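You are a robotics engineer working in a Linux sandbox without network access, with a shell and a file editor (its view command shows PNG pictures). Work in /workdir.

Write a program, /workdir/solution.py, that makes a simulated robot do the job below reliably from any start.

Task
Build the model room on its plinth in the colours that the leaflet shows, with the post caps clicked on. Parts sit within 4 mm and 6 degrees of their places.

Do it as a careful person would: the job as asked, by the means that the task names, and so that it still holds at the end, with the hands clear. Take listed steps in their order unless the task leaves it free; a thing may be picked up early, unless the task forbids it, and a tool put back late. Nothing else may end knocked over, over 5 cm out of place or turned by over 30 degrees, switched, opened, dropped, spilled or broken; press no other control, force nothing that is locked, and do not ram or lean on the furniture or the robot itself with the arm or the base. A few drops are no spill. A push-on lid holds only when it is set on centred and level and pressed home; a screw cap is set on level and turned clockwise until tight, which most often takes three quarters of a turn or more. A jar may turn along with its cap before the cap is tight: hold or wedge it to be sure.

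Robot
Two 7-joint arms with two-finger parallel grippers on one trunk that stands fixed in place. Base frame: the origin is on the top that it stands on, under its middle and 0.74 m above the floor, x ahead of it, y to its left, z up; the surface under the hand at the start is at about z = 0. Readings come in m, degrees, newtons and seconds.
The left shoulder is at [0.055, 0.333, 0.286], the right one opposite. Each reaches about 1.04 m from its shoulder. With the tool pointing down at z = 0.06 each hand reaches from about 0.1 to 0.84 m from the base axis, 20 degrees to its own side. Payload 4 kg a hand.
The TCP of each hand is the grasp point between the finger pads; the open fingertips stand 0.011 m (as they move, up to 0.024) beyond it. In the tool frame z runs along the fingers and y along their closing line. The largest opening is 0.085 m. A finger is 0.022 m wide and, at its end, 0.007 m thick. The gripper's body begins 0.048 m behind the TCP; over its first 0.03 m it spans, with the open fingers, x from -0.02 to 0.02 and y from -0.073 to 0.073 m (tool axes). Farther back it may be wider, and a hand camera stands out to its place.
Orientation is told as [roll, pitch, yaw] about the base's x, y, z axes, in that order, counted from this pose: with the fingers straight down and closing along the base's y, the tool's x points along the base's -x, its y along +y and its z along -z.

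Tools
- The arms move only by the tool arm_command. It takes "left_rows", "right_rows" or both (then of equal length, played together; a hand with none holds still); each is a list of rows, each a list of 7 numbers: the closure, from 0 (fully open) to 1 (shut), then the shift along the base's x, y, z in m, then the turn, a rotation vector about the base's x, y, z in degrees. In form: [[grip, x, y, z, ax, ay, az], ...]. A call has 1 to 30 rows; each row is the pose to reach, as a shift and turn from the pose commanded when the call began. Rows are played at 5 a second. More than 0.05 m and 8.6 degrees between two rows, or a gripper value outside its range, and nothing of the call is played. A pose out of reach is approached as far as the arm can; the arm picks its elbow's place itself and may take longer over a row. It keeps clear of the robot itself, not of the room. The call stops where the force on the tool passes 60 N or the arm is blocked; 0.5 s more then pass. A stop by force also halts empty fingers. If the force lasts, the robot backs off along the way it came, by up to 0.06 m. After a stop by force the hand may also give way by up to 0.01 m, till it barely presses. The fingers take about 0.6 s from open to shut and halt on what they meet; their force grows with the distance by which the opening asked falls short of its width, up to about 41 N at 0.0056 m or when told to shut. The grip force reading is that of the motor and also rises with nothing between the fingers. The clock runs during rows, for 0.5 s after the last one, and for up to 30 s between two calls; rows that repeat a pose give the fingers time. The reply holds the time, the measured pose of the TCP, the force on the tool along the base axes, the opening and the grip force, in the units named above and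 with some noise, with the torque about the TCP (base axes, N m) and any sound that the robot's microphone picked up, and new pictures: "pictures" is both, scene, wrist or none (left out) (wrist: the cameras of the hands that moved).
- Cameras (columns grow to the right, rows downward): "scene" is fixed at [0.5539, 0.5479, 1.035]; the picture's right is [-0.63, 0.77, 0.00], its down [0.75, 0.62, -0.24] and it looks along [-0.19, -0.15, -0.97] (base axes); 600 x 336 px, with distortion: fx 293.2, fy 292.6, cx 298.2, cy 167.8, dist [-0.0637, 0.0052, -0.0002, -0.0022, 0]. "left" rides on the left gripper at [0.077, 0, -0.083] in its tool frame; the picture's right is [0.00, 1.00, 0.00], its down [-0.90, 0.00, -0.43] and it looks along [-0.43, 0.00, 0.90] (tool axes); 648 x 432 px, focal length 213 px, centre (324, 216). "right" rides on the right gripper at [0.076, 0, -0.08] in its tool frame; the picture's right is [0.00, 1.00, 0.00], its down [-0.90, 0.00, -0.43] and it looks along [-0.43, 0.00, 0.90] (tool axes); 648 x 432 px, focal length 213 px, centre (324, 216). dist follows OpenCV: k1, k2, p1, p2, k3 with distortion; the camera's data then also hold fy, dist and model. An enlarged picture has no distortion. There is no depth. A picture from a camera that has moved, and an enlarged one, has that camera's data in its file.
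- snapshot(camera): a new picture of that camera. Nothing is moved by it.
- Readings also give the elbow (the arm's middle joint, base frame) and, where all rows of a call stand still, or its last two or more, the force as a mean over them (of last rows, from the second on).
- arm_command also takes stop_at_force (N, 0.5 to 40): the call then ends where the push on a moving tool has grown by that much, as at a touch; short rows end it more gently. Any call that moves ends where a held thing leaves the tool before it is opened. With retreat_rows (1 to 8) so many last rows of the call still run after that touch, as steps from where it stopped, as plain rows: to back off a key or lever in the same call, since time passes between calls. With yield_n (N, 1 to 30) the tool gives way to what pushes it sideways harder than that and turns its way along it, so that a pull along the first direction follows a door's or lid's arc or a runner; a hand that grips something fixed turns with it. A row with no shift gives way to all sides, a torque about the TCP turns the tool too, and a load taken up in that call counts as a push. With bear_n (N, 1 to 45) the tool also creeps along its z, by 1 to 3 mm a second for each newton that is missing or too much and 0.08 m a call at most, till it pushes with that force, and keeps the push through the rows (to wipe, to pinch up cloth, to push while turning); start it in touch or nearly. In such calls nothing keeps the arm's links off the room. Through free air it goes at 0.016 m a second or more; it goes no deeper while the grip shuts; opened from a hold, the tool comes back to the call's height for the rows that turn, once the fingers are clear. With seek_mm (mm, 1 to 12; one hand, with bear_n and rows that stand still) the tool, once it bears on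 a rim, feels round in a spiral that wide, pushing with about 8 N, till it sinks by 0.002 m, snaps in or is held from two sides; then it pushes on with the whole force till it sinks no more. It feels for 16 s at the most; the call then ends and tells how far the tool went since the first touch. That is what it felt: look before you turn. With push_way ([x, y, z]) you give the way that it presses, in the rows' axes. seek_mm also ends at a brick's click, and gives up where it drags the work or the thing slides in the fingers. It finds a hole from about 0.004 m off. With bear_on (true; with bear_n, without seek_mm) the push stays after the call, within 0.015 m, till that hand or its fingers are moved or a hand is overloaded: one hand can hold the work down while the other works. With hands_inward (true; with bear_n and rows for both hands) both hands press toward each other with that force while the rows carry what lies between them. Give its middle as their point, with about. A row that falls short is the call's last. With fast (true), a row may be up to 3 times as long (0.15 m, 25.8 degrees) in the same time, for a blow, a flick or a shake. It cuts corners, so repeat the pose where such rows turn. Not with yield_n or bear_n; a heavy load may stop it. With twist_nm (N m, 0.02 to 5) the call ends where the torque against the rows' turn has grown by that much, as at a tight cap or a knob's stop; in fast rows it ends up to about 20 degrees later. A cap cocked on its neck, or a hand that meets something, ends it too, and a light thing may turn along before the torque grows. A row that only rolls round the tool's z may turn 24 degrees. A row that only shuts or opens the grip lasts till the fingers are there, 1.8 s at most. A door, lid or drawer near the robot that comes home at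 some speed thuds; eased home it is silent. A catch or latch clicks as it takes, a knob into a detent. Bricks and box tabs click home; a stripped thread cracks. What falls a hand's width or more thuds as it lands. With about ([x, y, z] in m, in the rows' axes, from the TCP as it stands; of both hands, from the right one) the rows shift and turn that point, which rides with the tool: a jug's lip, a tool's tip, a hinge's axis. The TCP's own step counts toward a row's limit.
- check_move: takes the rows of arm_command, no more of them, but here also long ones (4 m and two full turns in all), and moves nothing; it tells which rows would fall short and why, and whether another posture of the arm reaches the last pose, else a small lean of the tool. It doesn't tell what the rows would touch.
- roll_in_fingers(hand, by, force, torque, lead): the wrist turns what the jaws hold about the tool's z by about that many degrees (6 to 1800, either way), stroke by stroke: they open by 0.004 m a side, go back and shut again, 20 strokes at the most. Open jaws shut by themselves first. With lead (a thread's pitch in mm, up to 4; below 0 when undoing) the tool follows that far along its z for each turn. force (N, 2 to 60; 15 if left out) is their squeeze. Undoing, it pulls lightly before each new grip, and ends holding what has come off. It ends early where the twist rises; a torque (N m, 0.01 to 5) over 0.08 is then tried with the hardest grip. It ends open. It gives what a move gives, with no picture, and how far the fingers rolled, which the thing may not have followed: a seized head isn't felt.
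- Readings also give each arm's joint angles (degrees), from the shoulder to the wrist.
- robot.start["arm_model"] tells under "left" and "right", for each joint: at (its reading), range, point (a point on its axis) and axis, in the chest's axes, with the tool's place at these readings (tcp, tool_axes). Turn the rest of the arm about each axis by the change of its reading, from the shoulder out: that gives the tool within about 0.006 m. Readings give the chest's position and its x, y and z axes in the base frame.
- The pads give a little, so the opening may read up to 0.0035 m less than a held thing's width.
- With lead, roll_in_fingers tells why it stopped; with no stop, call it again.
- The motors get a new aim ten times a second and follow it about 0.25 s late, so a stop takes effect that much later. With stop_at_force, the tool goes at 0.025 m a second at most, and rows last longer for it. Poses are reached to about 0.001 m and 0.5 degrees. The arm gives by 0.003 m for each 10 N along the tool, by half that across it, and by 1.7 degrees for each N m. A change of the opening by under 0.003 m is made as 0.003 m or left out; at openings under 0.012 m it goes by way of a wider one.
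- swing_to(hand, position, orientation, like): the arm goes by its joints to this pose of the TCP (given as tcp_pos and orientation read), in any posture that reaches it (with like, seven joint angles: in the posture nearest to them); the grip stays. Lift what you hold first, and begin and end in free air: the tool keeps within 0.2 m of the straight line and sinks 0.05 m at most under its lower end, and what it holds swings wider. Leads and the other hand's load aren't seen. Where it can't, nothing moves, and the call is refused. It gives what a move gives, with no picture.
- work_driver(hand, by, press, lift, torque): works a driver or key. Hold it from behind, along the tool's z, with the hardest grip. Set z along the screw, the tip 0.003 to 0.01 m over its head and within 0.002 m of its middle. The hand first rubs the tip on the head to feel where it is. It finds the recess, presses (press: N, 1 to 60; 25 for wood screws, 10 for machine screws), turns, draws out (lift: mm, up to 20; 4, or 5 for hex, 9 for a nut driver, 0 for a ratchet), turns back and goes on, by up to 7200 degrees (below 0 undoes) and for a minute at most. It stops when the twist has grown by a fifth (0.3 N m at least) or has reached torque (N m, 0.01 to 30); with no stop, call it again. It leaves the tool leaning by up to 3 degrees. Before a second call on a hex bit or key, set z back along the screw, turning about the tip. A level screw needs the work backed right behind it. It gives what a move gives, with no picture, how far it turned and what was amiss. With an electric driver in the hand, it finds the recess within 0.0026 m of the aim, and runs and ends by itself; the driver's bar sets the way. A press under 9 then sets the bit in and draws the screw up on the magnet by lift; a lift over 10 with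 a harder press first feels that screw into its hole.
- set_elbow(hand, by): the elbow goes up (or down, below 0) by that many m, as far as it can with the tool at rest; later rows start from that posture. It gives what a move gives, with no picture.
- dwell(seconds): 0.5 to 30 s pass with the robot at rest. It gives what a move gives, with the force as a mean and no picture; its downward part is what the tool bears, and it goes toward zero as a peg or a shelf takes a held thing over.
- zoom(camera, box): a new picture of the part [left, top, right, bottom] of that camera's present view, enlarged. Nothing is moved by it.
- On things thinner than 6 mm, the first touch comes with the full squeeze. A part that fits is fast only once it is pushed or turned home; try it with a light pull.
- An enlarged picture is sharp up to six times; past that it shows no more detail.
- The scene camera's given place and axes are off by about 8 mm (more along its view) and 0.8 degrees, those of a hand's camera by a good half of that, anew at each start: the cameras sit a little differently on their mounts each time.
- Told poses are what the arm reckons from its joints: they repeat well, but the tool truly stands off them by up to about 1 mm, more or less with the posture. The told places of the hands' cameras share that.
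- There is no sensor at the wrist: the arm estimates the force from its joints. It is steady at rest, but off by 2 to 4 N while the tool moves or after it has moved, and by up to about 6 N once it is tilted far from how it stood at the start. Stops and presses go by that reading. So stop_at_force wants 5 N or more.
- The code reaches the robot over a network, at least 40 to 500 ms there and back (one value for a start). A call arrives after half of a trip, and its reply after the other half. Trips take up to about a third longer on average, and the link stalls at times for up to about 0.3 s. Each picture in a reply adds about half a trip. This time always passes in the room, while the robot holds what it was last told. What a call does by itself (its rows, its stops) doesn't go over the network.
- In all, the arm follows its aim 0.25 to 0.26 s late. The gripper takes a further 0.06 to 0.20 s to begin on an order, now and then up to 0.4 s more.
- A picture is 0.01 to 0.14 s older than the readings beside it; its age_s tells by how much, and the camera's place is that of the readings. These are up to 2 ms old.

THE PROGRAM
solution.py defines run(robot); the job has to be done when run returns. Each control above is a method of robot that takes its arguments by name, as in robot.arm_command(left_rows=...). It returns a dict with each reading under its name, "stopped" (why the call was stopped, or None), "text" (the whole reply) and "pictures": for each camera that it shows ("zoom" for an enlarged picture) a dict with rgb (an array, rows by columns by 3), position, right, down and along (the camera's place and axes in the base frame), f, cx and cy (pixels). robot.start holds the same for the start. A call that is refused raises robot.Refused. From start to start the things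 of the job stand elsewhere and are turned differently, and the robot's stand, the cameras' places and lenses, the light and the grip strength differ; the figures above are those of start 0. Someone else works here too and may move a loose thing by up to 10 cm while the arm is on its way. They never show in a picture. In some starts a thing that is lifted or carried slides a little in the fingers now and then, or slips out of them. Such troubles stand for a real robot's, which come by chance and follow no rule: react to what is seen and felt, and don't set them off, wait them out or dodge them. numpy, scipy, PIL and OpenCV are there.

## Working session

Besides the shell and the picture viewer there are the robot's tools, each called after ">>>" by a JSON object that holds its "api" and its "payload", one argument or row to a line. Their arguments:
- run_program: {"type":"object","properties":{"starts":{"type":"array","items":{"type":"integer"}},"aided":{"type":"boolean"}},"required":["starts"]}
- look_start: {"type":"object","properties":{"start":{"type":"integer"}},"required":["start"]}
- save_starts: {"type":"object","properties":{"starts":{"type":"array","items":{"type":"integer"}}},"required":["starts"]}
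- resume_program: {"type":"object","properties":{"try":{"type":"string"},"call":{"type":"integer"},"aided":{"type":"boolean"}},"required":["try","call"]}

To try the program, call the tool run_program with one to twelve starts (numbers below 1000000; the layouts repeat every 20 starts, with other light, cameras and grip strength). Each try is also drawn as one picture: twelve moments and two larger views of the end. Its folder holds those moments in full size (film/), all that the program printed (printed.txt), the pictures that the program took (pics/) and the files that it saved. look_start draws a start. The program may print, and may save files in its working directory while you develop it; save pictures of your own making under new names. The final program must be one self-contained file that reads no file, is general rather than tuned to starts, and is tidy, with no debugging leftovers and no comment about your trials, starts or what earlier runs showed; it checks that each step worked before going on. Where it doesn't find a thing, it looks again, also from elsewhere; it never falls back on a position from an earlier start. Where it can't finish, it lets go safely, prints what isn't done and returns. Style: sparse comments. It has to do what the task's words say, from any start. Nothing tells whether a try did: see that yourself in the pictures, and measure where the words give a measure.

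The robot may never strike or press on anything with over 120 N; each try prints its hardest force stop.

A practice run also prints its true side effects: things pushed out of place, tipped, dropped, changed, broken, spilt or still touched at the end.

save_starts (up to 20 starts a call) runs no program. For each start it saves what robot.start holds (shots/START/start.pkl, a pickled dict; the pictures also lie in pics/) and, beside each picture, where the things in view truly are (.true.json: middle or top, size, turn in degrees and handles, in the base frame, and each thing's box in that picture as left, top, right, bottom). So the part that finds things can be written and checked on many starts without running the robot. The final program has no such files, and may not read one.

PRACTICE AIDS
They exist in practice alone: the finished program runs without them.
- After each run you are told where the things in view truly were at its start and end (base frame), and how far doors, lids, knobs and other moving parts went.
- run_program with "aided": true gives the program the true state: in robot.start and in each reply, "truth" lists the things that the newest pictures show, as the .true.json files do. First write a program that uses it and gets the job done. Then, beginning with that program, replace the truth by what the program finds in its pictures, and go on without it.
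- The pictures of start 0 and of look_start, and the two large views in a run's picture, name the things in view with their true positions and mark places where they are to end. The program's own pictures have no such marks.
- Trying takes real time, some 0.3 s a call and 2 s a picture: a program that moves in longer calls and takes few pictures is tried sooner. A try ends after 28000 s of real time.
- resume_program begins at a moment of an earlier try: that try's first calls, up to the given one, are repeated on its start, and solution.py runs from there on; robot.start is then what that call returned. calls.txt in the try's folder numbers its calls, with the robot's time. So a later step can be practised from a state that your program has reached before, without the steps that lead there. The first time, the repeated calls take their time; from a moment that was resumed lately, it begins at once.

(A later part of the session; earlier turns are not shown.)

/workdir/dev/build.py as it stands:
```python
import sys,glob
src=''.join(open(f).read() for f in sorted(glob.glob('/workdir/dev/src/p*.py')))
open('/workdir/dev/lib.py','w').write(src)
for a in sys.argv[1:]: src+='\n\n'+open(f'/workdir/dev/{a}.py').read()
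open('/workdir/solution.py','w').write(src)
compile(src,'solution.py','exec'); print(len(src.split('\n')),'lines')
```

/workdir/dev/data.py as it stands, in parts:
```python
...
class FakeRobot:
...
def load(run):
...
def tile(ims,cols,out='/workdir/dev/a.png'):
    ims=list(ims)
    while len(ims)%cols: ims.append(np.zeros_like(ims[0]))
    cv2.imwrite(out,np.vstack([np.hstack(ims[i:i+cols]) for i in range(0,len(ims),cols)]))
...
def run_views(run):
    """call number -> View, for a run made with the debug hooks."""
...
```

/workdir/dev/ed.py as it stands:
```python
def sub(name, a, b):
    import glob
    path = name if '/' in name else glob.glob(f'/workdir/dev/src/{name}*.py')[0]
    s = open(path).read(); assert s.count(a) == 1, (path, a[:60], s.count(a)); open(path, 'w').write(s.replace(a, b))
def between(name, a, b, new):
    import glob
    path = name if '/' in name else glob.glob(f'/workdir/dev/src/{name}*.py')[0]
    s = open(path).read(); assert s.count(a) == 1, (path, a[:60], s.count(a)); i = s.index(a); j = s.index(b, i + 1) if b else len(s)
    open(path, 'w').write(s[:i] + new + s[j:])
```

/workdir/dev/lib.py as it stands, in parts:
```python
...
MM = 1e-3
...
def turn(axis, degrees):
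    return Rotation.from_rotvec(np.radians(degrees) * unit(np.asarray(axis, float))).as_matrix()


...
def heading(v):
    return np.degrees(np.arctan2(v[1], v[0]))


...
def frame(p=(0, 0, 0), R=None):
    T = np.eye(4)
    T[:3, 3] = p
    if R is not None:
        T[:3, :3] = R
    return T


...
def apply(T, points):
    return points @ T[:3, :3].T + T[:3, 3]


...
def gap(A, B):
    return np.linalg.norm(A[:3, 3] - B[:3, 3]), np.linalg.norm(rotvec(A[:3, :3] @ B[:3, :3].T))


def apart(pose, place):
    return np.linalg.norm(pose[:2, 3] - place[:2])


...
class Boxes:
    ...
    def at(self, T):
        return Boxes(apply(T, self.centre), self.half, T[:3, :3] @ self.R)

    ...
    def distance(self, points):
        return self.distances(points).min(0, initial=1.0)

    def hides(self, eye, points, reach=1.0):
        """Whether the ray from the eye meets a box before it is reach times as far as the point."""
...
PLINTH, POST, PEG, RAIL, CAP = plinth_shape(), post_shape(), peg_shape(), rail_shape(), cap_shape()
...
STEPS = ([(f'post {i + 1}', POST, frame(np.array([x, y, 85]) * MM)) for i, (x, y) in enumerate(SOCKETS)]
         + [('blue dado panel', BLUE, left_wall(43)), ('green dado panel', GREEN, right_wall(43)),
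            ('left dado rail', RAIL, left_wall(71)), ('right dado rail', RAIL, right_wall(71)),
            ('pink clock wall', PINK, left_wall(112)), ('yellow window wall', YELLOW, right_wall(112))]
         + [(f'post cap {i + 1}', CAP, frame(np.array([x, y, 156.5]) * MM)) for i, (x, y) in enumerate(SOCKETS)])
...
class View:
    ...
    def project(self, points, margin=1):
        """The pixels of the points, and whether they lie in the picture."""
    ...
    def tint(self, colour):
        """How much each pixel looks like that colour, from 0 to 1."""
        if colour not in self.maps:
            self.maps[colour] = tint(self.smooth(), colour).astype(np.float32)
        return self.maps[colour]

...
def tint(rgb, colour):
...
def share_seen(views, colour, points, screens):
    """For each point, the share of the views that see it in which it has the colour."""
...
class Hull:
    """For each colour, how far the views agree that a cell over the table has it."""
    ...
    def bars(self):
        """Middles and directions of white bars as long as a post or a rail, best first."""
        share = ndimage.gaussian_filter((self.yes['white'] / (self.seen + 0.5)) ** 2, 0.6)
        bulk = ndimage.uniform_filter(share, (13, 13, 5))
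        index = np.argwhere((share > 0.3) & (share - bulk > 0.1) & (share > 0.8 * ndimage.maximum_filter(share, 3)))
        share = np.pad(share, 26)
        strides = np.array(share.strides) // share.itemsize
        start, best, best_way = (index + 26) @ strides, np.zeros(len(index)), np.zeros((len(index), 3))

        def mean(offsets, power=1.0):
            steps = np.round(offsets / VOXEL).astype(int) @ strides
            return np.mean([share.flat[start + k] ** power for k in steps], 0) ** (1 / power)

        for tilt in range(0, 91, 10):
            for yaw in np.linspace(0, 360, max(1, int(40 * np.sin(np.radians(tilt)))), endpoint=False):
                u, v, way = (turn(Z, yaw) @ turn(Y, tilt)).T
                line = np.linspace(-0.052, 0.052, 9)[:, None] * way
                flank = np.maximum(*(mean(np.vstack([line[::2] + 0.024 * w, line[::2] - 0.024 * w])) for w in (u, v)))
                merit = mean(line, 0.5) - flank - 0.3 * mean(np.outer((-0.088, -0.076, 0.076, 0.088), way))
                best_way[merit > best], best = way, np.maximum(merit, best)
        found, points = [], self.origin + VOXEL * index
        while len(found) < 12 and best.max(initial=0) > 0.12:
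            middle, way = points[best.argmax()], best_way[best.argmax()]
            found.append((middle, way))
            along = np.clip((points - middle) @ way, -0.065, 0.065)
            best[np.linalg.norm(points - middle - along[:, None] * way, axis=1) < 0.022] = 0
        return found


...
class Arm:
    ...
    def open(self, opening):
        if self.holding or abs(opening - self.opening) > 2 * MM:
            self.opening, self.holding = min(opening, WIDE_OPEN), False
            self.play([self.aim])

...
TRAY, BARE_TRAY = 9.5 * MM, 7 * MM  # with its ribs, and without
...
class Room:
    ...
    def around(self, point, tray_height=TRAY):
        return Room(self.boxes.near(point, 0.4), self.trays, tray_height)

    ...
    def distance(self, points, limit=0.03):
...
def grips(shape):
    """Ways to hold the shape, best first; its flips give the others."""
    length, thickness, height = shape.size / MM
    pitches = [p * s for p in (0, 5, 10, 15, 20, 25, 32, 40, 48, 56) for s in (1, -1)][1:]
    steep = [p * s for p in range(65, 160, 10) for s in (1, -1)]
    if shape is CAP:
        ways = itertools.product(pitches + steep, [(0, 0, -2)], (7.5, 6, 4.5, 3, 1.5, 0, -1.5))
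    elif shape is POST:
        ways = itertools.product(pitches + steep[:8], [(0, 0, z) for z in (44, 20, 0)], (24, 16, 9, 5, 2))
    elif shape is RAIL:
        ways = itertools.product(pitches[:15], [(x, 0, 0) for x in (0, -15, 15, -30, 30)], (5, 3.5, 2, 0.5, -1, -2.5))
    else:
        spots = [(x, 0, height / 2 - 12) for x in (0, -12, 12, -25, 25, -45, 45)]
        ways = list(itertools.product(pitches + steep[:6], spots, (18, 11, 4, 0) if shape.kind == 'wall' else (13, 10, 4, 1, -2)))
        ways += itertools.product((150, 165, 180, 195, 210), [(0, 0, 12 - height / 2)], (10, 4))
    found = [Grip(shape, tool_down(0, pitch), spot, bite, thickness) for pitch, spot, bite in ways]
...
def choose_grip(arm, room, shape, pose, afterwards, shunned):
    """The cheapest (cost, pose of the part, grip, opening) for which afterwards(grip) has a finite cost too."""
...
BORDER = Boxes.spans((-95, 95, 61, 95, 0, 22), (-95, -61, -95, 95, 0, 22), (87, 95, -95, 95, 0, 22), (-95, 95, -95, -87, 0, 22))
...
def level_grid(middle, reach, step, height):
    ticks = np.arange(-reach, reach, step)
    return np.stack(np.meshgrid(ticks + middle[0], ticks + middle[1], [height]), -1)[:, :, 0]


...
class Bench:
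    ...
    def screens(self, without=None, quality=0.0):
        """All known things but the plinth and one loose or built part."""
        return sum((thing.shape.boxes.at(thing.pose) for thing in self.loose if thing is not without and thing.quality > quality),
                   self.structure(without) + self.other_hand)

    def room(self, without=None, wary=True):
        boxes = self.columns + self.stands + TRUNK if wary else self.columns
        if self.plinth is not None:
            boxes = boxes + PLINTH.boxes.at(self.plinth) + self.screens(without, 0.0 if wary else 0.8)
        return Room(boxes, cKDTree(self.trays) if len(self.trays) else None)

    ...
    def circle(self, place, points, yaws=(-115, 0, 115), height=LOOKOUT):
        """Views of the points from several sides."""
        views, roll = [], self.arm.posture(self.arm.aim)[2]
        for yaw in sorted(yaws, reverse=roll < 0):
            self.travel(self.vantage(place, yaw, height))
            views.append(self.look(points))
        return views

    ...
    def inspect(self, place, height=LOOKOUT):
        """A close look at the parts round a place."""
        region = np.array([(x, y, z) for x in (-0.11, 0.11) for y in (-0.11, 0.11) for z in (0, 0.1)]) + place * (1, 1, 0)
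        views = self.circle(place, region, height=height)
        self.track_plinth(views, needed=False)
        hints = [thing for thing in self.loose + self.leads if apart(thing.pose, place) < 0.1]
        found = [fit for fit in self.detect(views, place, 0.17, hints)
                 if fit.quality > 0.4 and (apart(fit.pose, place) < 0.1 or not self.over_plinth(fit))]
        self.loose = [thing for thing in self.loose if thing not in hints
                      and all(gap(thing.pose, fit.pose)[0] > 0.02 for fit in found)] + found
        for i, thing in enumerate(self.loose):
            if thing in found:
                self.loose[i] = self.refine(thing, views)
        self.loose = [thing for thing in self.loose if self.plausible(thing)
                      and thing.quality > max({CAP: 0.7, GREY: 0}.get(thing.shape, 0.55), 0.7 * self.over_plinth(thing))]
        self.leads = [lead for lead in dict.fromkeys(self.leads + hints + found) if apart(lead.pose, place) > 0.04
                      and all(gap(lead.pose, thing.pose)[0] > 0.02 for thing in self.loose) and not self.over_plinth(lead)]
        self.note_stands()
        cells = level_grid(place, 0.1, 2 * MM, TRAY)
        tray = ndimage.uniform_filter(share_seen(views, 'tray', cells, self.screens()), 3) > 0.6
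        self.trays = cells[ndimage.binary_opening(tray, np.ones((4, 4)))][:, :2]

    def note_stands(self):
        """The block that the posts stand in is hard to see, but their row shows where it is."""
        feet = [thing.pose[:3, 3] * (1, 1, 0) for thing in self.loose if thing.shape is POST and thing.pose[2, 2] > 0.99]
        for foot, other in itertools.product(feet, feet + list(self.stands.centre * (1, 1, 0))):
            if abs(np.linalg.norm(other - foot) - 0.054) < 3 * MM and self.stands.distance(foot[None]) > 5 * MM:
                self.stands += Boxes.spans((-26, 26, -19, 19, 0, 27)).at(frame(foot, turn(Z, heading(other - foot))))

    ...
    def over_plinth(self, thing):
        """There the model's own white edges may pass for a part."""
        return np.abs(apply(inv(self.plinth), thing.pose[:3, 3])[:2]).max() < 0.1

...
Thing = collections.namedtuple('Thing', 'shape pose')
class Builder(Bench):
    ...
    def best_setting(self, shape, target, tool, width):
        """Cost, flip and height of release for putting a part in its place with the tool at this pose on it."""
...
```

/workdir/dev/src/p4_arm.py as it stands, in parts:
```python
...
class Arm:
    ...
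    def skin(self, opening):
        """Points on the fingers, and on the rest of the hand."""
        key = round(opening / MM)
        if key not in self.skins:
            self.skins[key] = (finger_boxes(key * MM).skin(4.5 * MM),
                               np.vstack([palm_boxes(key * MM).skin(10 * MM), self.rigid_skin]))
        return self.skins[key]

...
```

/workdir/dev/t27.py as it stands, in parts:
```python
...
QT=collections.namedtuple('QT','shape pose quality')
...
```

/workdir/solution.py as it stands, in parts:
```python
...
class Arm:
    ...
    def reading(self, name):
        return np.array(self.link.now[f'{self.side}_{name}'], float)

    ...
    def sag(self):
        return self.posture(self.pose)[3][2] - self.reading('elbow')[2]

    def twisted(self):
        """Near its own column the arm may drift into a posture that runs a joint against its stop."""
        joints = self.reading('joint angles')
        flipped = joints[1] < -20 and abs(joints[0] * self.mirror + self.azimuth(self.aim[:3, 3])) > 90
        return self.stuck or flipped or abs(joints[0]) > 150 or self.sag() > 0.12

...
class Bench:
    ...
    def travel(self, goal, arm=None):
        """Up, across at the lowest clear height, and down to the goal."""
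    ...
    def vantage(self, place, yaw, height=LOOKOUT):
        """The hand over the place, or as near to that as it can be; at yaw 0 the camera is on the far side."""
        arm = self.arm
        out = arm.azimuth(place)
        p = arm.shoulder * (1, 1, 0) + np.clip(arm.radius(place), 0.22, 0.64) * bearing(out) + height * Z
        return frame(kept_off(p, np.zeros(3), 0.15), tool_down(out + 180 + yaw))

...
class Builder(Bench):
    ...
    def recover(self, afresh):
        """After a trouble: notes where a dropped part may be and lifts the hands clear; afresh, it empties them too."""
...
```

```bash
cd /workdir/dev && python3 - <<'EOF'
from ed import *
sub('p6', '''        self.leads = [lead for lead in dict.fromkeys(self.leads + hints + found) if apart(lead.pose, place) > 0.04
                      and all(gap(lead.pose, thing.pose)[0] > 0.02 for thing in self.loose) and not self.over_plinth(lead)]
''','''        doubtful = [fit for fit in hints + found if fit not in self.leads and not self.over_plinth(fit)]
        self.leads = [lead for lead in self.leads + doubtful
                      if apart(lead.pose, place) > 0.04 and all(gap(lead.pose, thing.pose)[0] > 0.02 for thing in self.loose)]
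''')
EOF
cd ..; python3 dev/build.py; cd dev; cat > t68.py <<'EOF'
from t27 import *
import lib,inspect as I,textwrap
for run in ('036_start161','036_start141'):
    V=run_views(run); ks=[k for k in V if 11<k<=25]; views=[V[k] for k in ks]
    r=FakeRobot(); r.start=pickle.load(open('/workdir/shots/1/start.pkl','rb')); b=Builder(r); b.plinth=views[-1].m['plinth']
    hull=Hull(views,{'white'},b.plinth[:3,3],.5,BORDER.at(b.plinth))
    src=textwrap.dedent(I.getsource(Hull.bars)).replace('len(found) < 12','len(found) < 40').replace('found.append((middle, way))','found.append((middle, way, best.max()))')
    ns={}; exec(src,vars(lib),ns)
    print(run,ks)
    for i,(m,w,s) in enumerate(ns['bars'](hull)): print(i,np.round(m*1e3),np.round(w,1),f'{s:.2f}', '<<<' if abs(m[0]-.17)<.02 and .08<m[1]<.24 else '')
    for y in (.106,.16,.214): print(y,[int(v.project(np.array([[.17,y,.1]]))[1][0] and not v.hand.hides(v.eye,np.array([[.17,y,.1]]))[0]) for v in views])
tile([v.rgb[...,::-1] for v in views[:6]],3)
EOF
python3 t68.py
```

```text
2078 lines
036_start161 [13, 15, 17, 19, 21, 23, 25]
0 [554. 216.  10.] [-0.2 -1.   0.2] 0.65 
1 [ 54. 156.  18.] [-0. -1.  0.] 0.64 
2 [ 10. 172.  18.] [0.4 0.9 0.3] 0.62 
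3 [566. 492.  10.] [-0.   1.   0.2] 0.58 
4 [ 38. 136.   2.] [0. 1. 0.] 0.54 
5 [554. 448.  30.] [-0.2  0.8  0.5] 0.54 
6 [298.   8.  22.] [-0.2  1.   0. ] 0.53 
7 [254. 848.  30.] [ 0.2 -0.8  0.5] 0.51 
8 [574. 152.  50.] [-0.   0.5  0.9] 0.50 
9 [306.  68.  46.] [0.2 0.7 0.6] 0.50 
10 [562. 376.  10.] [-0.2  1.   0.2] 0.50 
11 [550. 528.  34.] [-0.2 -0.7  0.6] 0.49 
12 [ 70. 188.  34.] [0.2 0.9 0.3] 0.49 
13 [542. 228.  26.] [-0. -1.  0.] 0.48 
14 [542. 288.  54.] [-0.2  0.5  0.9] 0.47 
15 [310.  44.  54.] [0.3 0.5 0.8] 0.47 
16 [550. 360.  30.] [-0.2 -0.8  0.5] 0.46 
17 [ 14. 136.  22.] [0.4 0.9 0.3] 0.45 
18 [310.  16.  54.] [0.3 0.5 0.8] 0.45 
19 [654. 524.  10.] [-0.   1.   0.2] 0.44 
20 [594. 132.  46.] [ 0.7 -0.3  0.6] 0.43 
21 [590. 544.  50.] [-0.4 -0.5  0.8] 0.42 
22 [642. 196.  22.] [-0.9  0.5  0. ] 0.42 
23 [546. 396.  34.] [-0.4 -0.7  0.6] 0.42 
24 [638. 316.  18.] [-0.6  0.8  0.2] 0.42 
25 [606. 232.  46.] [-0.4  0.7  0.6] 0.42 
26 [586. 256.  10.] [ 0.4 -0.9  0.2] 0.42 
27 [570. 264.  50.] [0.3 0.  0.9] 0.41 
28 [642. 452.  18.] [-0.3 -0.9  0.3] 0.41 
29 [314. -16.  42.] [0.2 0.7 0.6] 0.41 
30 [562. 316.  34.] [-0.2 -0.7  0.6] 0.41 
31 [554. 488.  30.] [-0.2 -0.8  0.5] 0.40 
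32 [158. 864. 150.] [ 0.5 -0.8  0.3] 0.39 
33 [630. 212.  50.] [-0.3  0.6  0.8] 0.39 
34 [-62. 836.   2.] [-0. -1.  0.] 0.39 
35 [550. -32. 114.] [-0.3  0.9  0.3] 0.38 
36 [62. 88. 42.] [ 0.3 -0.5  0.8] 0.38 
37 [558. 168.  46.] [-0.   0.5  0.9] 0.38 
38 [-10. 172.   2.] [0. 1. 0.] 0.37 
39 [-30. 860. 122.] [ 0.6 -0.7  0.3] 0.37 
0.106 [1, 0, 1, 0, 0, 1, 1]
0.16 [1, 0, 0, 0, 0, 1, 1]
0.214 [1, 1, 0, 1, 0, 1, 1]
036_start141 [13, 15, 17, 19, 21, 23, 25]
0 [558. 215.  10.] [-0.2 -1.   0.2] 0.64 
1 [ 58. 159.  22.] [-0. -1.  0.] 0.62 
2 [ 10. 171.  18.] [0.4 0.9 0.3] 0.60 
3 [566. 435.  10.] [0.1 1.  0.2] 0.57 
4 [ 42. 135.   2.] [-0. -1.  0.] 0.55 
5 [570. 519.  10.] [-0.   1.   0.2] 0.55 
6 [554. 455.  34.] [-0.2  0.7  0.6] 0.52 
7 [298.   7.  22.] [ 0.2 -1.   0. ] 0.52 
8 [306.  67.  46.] [0.2 0.7 0.6] 0.51 
9 [574. 151.  46.] [ 0.6 -0.3  0.8] 0.50 
10 [550. 247.  22.] [-0.3 -0.9  0.3] 0.50 
11 [310.  43.  54.] [0.3 0.5 0.8] 0.49 
12 [554. 523.  30.] [-0.2 -0.8  0.5] 0.48 
13 [550. 359.  30.] [-0.2 -0.8  0.5] 0.47 
14 [562. 171.  54.] [-0.   0.5  0.9] 0.46 
15 [ 14. 135.  22.] [0.4 0.9 0.3] 0.46 
16 [254. 847.  30.] [ 0.2 -0.8  0.5] 0.46 
17 [318.  -5.  46.] [0.2 0.7 0.6] 0.46 
18 [578. 527.  74.] [-0.4 -0.8  0.5] 0.45 
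19 [570. 327.  10.] [-0.   1.   0.2] 0.45 
20 [586. 255.  54.] [-0.1  0.6  0.8] 0.45 
21 [546. 279.  38.] [-0.2  0.7  0.6] 0.44 
22 [582. 131.  30.] [-0.4  0.8  0.5] 0.43 
23 [550. 419.  30.] [-0.2  0.8  0.5] 0.43 
24 [634. 195.  10.] [ 0.8 -0.6  0.2] 0.43 
25 [ 74. 191.  38.] [0.4 0.8 0.5] 0.43 
26 [638. 319.  22.] [-0.6  0.8  0.2] 0.42 
27 [646. 511.  14.] [-0.   1.   0.2] 0.42 
28 [578. 163.  74.] [-0.   0.5  0.9] 0.42 
29 [290. -21.   2.] [0. 1. 0.] 0.41 
30 [522. 339. 126.] [-0.1  0.6  0.8] 0.41 
31 [550. -29. 118.] [-0.3  0.9  0.3] 0.41 
32 [562. 315.  34.] [-0.2 -0.7  0.6] 0.40 
33 [610. 235.  62.] [-0.   0.5  0.9] 0.40 
34 [546. 391.  38.] [-0.4 -0.7  0.6] 0.40 
35 [322.  15.  34.] [0. 1. 0.] 0.40 
36 [598. 127.  46.] [ 0.6 -0.2  0.8] 0.40 
37 [578. 271.  22.] [ 0.5 -0.9  0. ] 0.39 
38 [630. 219.  58.] [-0.3  0.6  0.8] 0.38 
39 [566. 267.  50.] [0.3 0.  0.9] 0.37 
0.106 [1, 0, 1, 0, 0, 1, 1]
0.16 [1, 0, 0, 0, 0, 1, 1]
0.214 [1, 1, 0, 1, 0, 1, 1]
```

```bash
cd /workdir/dev; cat > t69.py <<'EOF'
from t27 import *
V=run_views('036_start161'); ks=[13,15,17,19,23,25]
ims=[]
for k in ks:
    v=V[k]; im=v.rgb[...,::-1].copy()
    t=v.tint('white'); im[t>.5]=(im[t>.5]*.5+np.array([255,0,255])*.5).astype(np.uint8)
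    for y in (.106,.16,.214):
        px,ins=v.project(np.array([[.17,y,z] for z in (.03,.09,.15)]))
        for p in px[ins]: cv2.circle(im,tuple(int(x) for x in p),3,(0,255,0),-1)
    ims.append(im)
tile(ims,3)
EOF
python3 t69.py
```

```text
(no output)
```

View /workdir/dev/a.png

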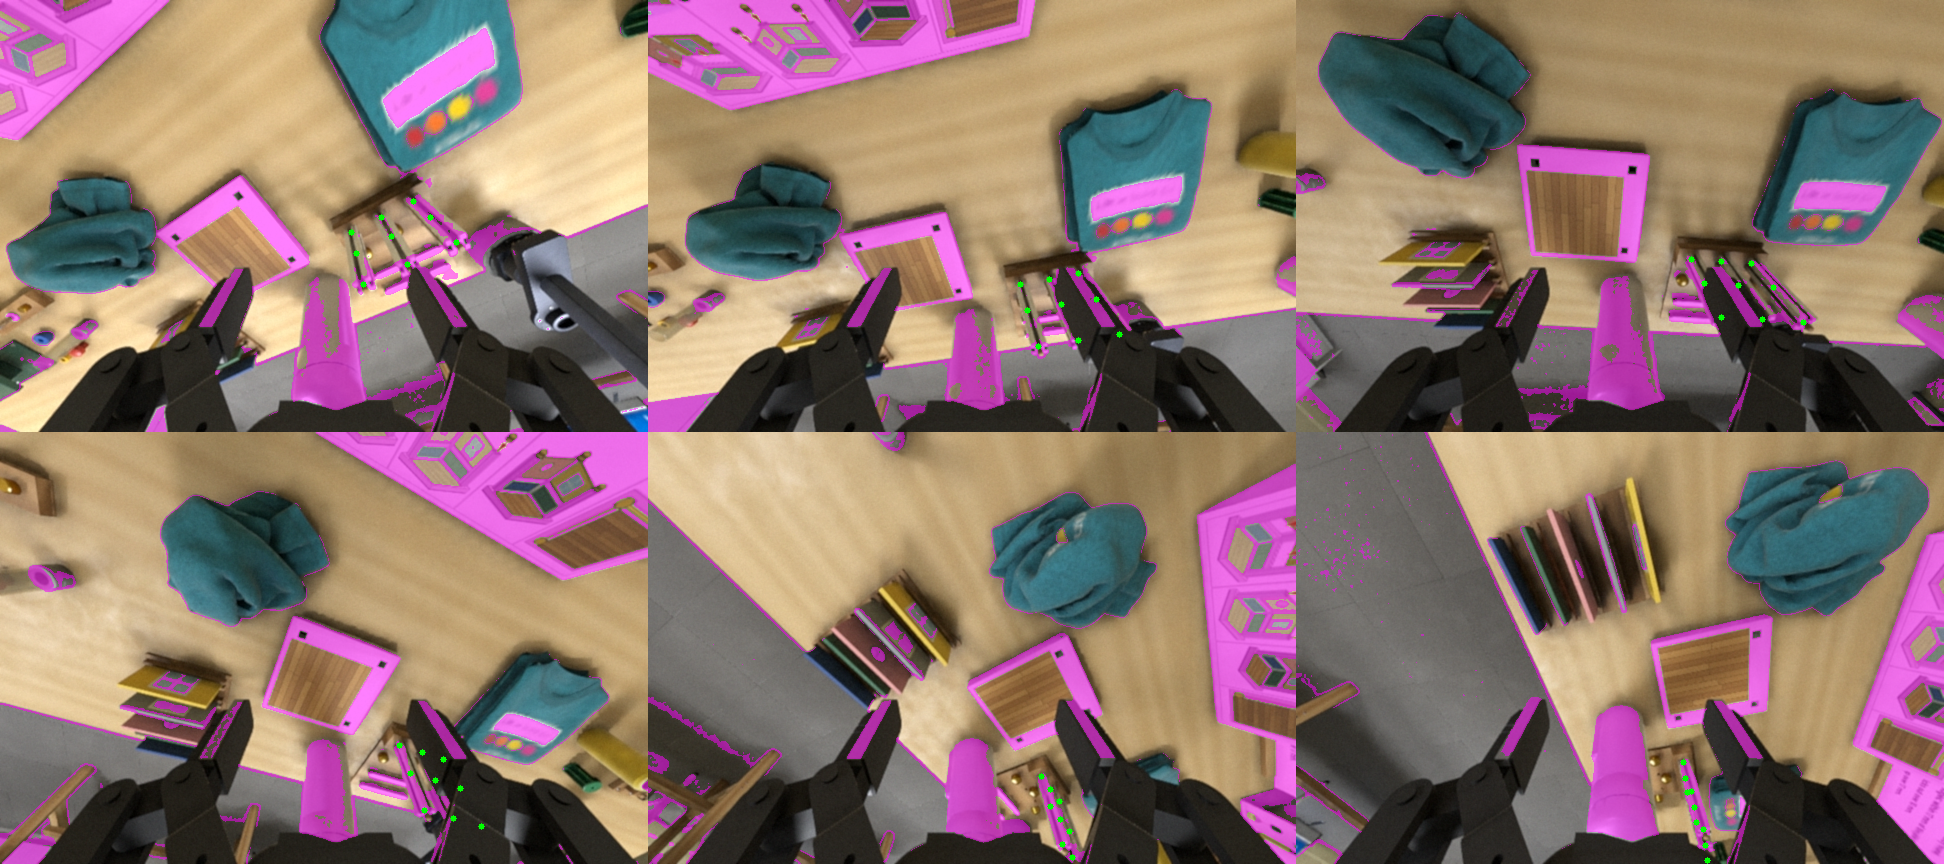

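```bash
cd /workdir/dev; cat > t70.py <<'EOF'
from t27 import *
def case(run,ks,cap):
    V=run_views(run); views=[V[k] for k in ks]; m=views[-1].m
    r=FakeRobot(); r.start=pickle.load(open(f"/workdir/shots/{int(run.split('start')[1])%20}/start.pkl",'rb')); b=Builder(r); b.plinth=m['plinth']
    b.built={n:(s,T) for n,s,T in STEPS if n in m['built']}
    b.loose=[QT(POST,frame((.28+dx,y,.09)),1.) for dx,y in ((0,.536),(.0004,.59))]; b.note_stands()
    b.loose=[QT(POST,frame((.28,.644,.09)),1.)]; b.note_stands(); b.note_stands(); b.loose=[]
    print(np.round(b.stands.centre*1e3), [round(heading(R[:,0])) for R in b.stands.R])
    place=np.array(cap)
    cells = level_grid(place, 0.1, 2 * MM, TRAY)
    tray = ndimage.uniform_filter(share_seen(views, 'tray', cells, b.screens()), 3) > 0.6
    b.trays = cells[ndimage.binary_opening(tray, np.ones((4, 4)))][:, :2]
    name,sh,T=STEPS[-1]
    for d in ((0,0,0),(0,.001,0),(0,-.001,-.001),(.008,0,0),(-.012,0,0)):
      for yaw in (0,7):
        th=Thing(CAP,frame(place+d,turn(Z,yaw)))
        straight=lambda g:b.best_setting(sh,T,g.tool,g.width)[0]
        out=[]
        for h in (TRAY,BARE_TRAY,0):
            p=choose_grip(b.arm,b.room(th,wary=h>0).around(place,h),CAP,th.pose,straight,[])
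            if p:
                G=p[1]@p[2].tool; fi=apply(G,b.arm.skin(p[3])[0])
                out.append(f"{p[0]:.1f} close{heading(G[:3,1]):.0f} cam{heading(G[:3,0]):.0f} z{np.round(G[:3,2],2)} tip{fi[:,2].min()*1e3:.0f} open{p[3]*1e3:.0f} blk{b.stands.distance(fi).min()*1e3:.1f}"); break
            out.append(None)
        print(d,yaw,out)
case('036_start75',(427,429,431),(.2703,.4972,.0082))
EOF
python3 t70.py
```

```text
[[280. 536.  14.]
 [280. 590.  14.]
 [280. 644.  14.]] [90, -90, -90]
(0, 0, 0) 0 [None, None, '1.8 close-45 cam45 z[-0.06 -0.06 -1.  ] tip4 open40 blk-4.0']
(0, 0, 0) 7 [None, None, '1.8 close-53 cam37 z[-0.07 -0.05 -1.  ] tip4 open40 blk-6.9']
(0, 0.001, 0) 0 [None, None, '1.8 close-45 cam45 z[-0.06 -0.06 -1.  ] tip4 open40 blk-4.0']
(0, 0.001, 0) 7 [None, None, '1.8 close-53 cam37 z[-0.07 -0.05 -1.  ] tip4 open40 blk-6.9']
(0, -0.001, -0.001) 0 [None, None, '1.8 close-45 cam45 z[-0.06 -0.06 -1.  ] tip3 open40 blk-4.0']
(0, -0.001, -0.001) 7 [None, None, '1.8 close-53 cam37 z[-0.07 -0.05 -1.  ] tip3 open40 blk-7.2']
(0.008, 0, 0) 0 [None, None, '1.7 close-60 cam30 z[-0.08 -0.04 -1.  ] tip4 open40 blk-12.3']
(0.008, 0, 0) 7 [None, None, '1.7 close-53 cam37 z[-0.07 -0.05 -1.  ] tip4 open40 blk-12.0']
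(-0.012, 0, 0) 0 [None, '3.9 close-15 cam75 z[-0.04 -0.17 -0.98] tip6 open40 blk3.8']
(-0.012, 0, 0) 7 ['4.0 close-8 cam82 z[-0.01 -0.09 -1.  ] tip7 open40 blk2.8']
```

```bash
cd /workdir/dev; python3 - <<'EOF'
from ed import *
sub('p5', """        ways = itertools.product(pitches + steep, [(0, 0, -2)], (7.5, 6, 4.5, 3, 1.5, 0, -1.5))
""", """        bites = (7.5, 6, 4.5, 3, 1.5, 0, -1.5)
        ways = list(itertools.product(pitches + steep, [(0, 0, -2)], bites))
        ways += itertools.product(pitches[:7], [(-6, 0, -2), (6, 0, -2)], bites)
""")
EOF
cd ..; python3 dev/build.py; cd dev; time python3 t70.py; python3 - <<'EOF'
from lib import *
for g in grips(CAP)[:40:2]: print(np.round(g.tool[:3,3]*1e3), np.round(g.tool[:3,2],2), g.touch, round(g.cost,2))
EOF
```

```text
2080 lines
[[280. 536.  14.]
 [280. 590.  14.]
 [280. 644.  14.]] [90, -90, -90]
(0, 0, 0) 0 ['2.0 close-15 cam75 z[-0.02 -0.08 -1.  ] tip4 open40 blk8.2']
(0, 0, 0) 7 ['2.1 close-8 cam82 z[-0.01 -0.09 -1.  ] tip4 open40 blk8.7']
(0, 0.001, 0) 0 ['2.0 close-15 cam75 z[-0.02 -0.08 -1.  ] tip4 open40 blk8.1']
(0, 0.001, 0) 7 ['2.1 close-8 cam82 z[-0.01 -0.09 -1.  ] tip4 open40 blk7.7']
(0, -0.001, -0.001) 0 ['2.1 close-15 cam75 z[-0.02 -0.08 -1.  ] tip3 open40 blk8.3']
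(0, -0.001, -0.001) 7 ['2.2 close-8 cam82 z[-0.01 -0.09 -1.  ] tip3 open40 blk9.6']
(0.008, 0, 0) 0 ['2.1 close-0 cam90 z[-0.   -0.09 -1.  ] tip4 open40 blk5.9']
(0.008, 0, 0) 7 ['2.4 close-8 cam82 z[-0.01 -0.09 -1.  ] tip4 open40 blk3.8']
(-0.012, 0, 0) 0 ['2.1 close-30 cam60 z[-0.09 -0.15 -0.98] tip3 open40 blk15.1']
(-0.012, 0, 0) 7 ['2.1 close-23 cam67 z[-0.07 -0.16 -0.98] tip3 open40 blk12.4']
[ 0.  0. 14.] [ 0.  0. -1.] 60 0.0
[ 1.  0. 14.] [-0.09  0.   -1.  ] 57 0.17
[ 12.   0. -14.] [-0.71  0.    0.71] 58 0.23
[ 2.  0. 16.] [-0.09  0.   -1.  ] 56 0.23
[-6.  0. 14.] [ 0.  0. -1.] 60 0.24
[ 6.  0. 14.] [ 0.  0. -1.] 60 0.24
[ 6.  0. 13.] [-0.34  0.   -0.94] 55 0.32
[ 3.  0. 14.] [-0.17  0.   -0.98] 54 0.35
[ 16.   0. -10.] [-0.91  0.    0.42] 57 0.37
[-4.  0. 16.] [-0.09  0.   -1.  ] 57 0.37
[ 10.   0. -17.] [-0.57  0.    0.82] 55 0.4
[ 7.  0. 14.] [-0.09  0.   -1.  ] 57 0.41
[ 4.  0. 14.] [-0.26  0.   -0.97] 53 0.42
[16.  0.  6.] [-0.91  0.   -0.42] 56 0.42
[-5.  0. 14.] [-0.09  0.   -1.  ] 56 0.43
[16.  0. -1.] [-1.    0.   -0.09] 55 0.44
[16.  0. -3.] [-1.    0.    0.09] 55 0.44
[ 9.  0. 13.] [-0.53  0.   -0.85] 54 0.44
[ 7.  0. 13.] [-0.42  0.   -0.91] 53 0.45
[  7.   0. -17.] [-0.42  0.    0.91] 53 0.45
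real	0m16.876s
user	0m16.855s
sys	0m0.136s
```

```bash
cd /workdir; python3 dev/build.py debug; cat >> solution.py <<'EOF'
def run(robot):
    job = Builder(robot); arm = job.arm
    print('sag', round(arm.sag(), 3), arm.twisted(), arm.reading('joint angles'))
    for k in range(2):
        try:
            for yaw in (115, 0, -115):
                job.travel(job.vantage(np.array([.172, .204, 0]), yaw, 0.275))
                print(yaw, round(arm.sag(), 3), arm.reading('joint angles'))
            break
        except Trouble as e:
            print(e, arm.stuck, arm.reading('joint angles'))
            job.recover(False)
EOF
```

```text
2213 lines
```

>>> {"api": "resume_program", "payload": {
  "try": "036_start161",
  "call": 169
}}

```text
start 161: the program crashed; ended at 410 s after 0 calls; force stops 0; side effects: none; picture: runs/037_start161/film.png
truly, at the start (base frame, m): model plinth middle [0.246, 0.408, 0.011], turned -180.0 degrees; grooved post middle [0.17, 0.214, 0.085], turned -90.0 degrees; grooved post middle [0.17, 0.16, 0.085], turned -90.0 degrees; grooved post middle [0.17, 0.106, 0.085], turned -90.0 degrees; green dado panel middle [0.031, 0.638, 0.029], turned -86.0 degrees; blue dado panel middle [-0.013, 0.635, 0.029], turned -86.0 degrees; dado rail middle [0.055, 0.16, 0.015], turned -90.0 degrees; dado rail middle [0.01, 0.16, 0.015], turned -90.0 degrees; pink clock wall middle [0.074, 0.641, 0.042], turned -86.0 degrees; post cap middle [0.11, 0.216, 0.017], turned -90.0 degrees; post cap middle [0.126, 0.15, 0.017], turned -70.0 degrees; folded teal t-shirt middle [0.33, 0.025, 0.031], turned -89.0 degrees; folded teal t-shirt middle [0.34, 0.029, 0.01], turned -91.0 degrees; teal t-shirt middle [0.383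, 0.6, 0.032], its own corners (two of the hem, then the upper outer ends) [[0.304, 0.595, 0.001], [0.376, 0.604, 0.001], [0.432, 0.501, 0.001], [0.328, 0.676, 0.001]], the middle of its top edge [0.467, 0.577, 0.005], 20% lying open; roller sleeve middle [0.325, -0.175, 0.051], turned -90.0 degrees; leaflet middle [0.647, 0.355, 0.133], turned -92.0 degrees
truly, at the end (base frame, m): model plinth middle [0.359, 0.378, 0.011], turned 177.0 degrees; grooved post middle [0.17, 0.214, 0.085], turned -90.0 degrees; grooved post middle [0.284, 0.309, 0.08], turned -2.0 degrees; grooved post middle [0.428, 0.303, 0.08], turned -93.0 degrees; green dado panel middle [0.031, 0.638, 0.029], turned -86.0 degrees; blue dado panel middle [-0.013, 0.635, 0.029], turned -86.0 degrees; dado rail middle [0.055, 0.16, 0.015], turned -90.0 degrees; dado rail middle [0.01, 0.16, 0.015], turned -90.0 degrees; pink clock wall middle [0.074, 0.641, 0.042], turned -86.0 degrees; post cap middle [0.11, 0.216, 0.017], turned -90.0 degrees; post cap middle [0.126, 0.15, 0.017], turned -70.0 degrees; roller frame middle [0.362, -0.39, 0.093], turned 0.0 degrees; post rack middle [0.095, 0.16, 0.014], turned -90.0 degrees; folded teal t-shirt middle [0.33, 0.025, 0.031], turned -89.0 degrees; roller sleeve middle [0.325, -0.175, 0.051], turned -90.0 degrees; folded teal t-shirt middle [0.34, 0.029, 0.01], turned -91.0 degrees
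Traceback (most recent call last):
  File "solution.py", line 2214, in run
    job = Builder(robot); arm = job.arm
  File "solution.py", line 1552, in __init__
    super().__init__(robot)
    ~~~~~~~~~~~~~~~~^^^^^^^
  File "solution.py", line 1282, in __init__
    self.arm, self.helper = Arm(self.link, 'left'), Arm(self.link, 'right')
                            ~~~^^^^^^^^^^^^^^^^^^^
  File "solution.py", line 859, in __init__
    self.camera = Camera(start['pictures'][side], self.pose)
                         ~~~~~~~~~~~~~~~~~^^^^^^
KeyError: 'left'
```

```bash
cd /workdir; python3 - <<'EOF'
s=open('solution.py').read()
s=s.replace("def run(robot):\n    job = Builder(robot); arm = job.arm","def run(robot):\n    robot.start['pictures'] = {c: robot.snapshot(camera=c)['pictures'][c] for c in ('left', 'right')}\n    job = Builder(robot); arm = job.arm")
open('solution.py','w').write(s)
EOF
```

```text
(no output)
```

>>> {"api": "resume_program", "payload": {
  "try": "036_start161",
  "call": 169
}}

```text
start 161: the program ran to its end; ended at 454 s after 18 calls; force stops 0; side effects: none; picture: runs/038_start161/film.png
truly, at the start (base frame, m): model plinth middle [0.246, 0.408, 0.011], turned -180.0 degrees; grooved post middle [0.17, 0.214, 0.085], turned -90.0 degrees; grooved post middle [0.17, 0.16, 0.085], turned -90.0 degrees; grooved post middle [0.17, 0.106, 0.085], turned -90.0 degrees; green dado panel middle [0.031, 0.638, 0.029], turned -86.0 degrees; blue dado panel middle [-0.013, 0.635, 0.029], turned -86.0 degrees; dado rail middle [0.055, 0.16, 0.015], turned -90.0 degrees; dado rail middle [0.01, 0.16, 0.015], turned -90.0 degrees; pink clock wall middle [0.074, 0.641, 0.042], turned -86.0 degrees; post cap middle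 [0.11, 0.216, 0.017], turned -90.0 degrees; post cap middle [0.126, 0.15, 0.017], turned -70.0 degrees; folded teal t-shirt middle [0.33, 0.025, 0.031], turned -89.0 degrees; folded teal t-shirt middle [0.34, 0.029, 0.01], turned -91.0 degrees; teal t-shirt middle [0.383, 0.6, 0.032], its own corners (two of the hem, then the upper outer ends) [[0.304, 0.595, 0.001], [0.376, 0.604, 0.001], [0.432, 0.501, 0.001], [0.328, 0.676, 0.001]], the middle of its top edge [0.467, 0.577, 0.005], 20% lying open; roller sleeve middle [0.325, -0.175, 0.051], turned -90.0 degrees; leaflet middle [0.647, 0.355, 0.133], turned -92.0 degrees
truly, at the end (base frame, m): model plinth middle [0.359, 0.378, 0.011], turned 177.0 degrees; grooved post middle [0.17, 0.214, 0.085], turned -90.0 degrees; grooved post middle [0.284, 0.309, 0.08], turned -2.0 degrees; grooved post middle [0.428, 0.303, 0.08], turned -93.0 degrees; green dado panel middle [0.031, 0.638, 0.029], turned -86.0 degrees; blue dado panel middle [-0.013, 0.635, 0.029], turned -86.0 degrees; dado rail middle [0.055, 0.16, 0.015], turned -90.0 degrees; dado rail middle [0.01, 0.16, 0.015], turned -90.0 degrees; yellow window wall middle [0.162, 0.647, 0.042], turned -86.0 degrees; pink clock wall middle [0.074, 0.641, 0.042], turned -86.0 degrees; post cap middle [0.11, 0.216, 0.017], turned -90.0 degrees; post cap middle [0.126, 0.15, 0.017], turned -70.0 degrees; post cap middle [0.096, 0.072, 0.013], turned 15.0 degrees; roller frame middle [0.362, -0.39, 0.093], turned 0.0 degrees; post rack middle [0.095, 0.16, 0.014], turned -90.0 degrees; folded teal t-shirt middle [0.33, 0.025, 0.031], turned -89.0 degrees
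sag 0.211 True [105.3  60.5 142.1 122.6 -34.2 108.2 175.3]
115 0.213 [104.9  61.  142.6 122.8 -34.3 108.6 -24.2]
0 0.218 [104.4  61.5 142.7 122.6 -34.3 109.3  91.3]
the left hand did not get where it was sent True [105.4  60.5 142.2 122.6 -34.2 108.3 173.8]
115 0.002 [  14.1  -10.5  -27.2  120.8   -5.4   68.8 -105.6]
0 0.0 [ 31.   -9.7 -14.2 121.1  -2.2  68.5   4.4]
-115 0.0 [ 46.3 -10.   -1.4 121.6  -0.2  68.2 115.8]
```

```bash
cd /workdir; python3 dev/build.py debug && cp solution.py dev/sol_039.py
```

```text
2213 lines
```

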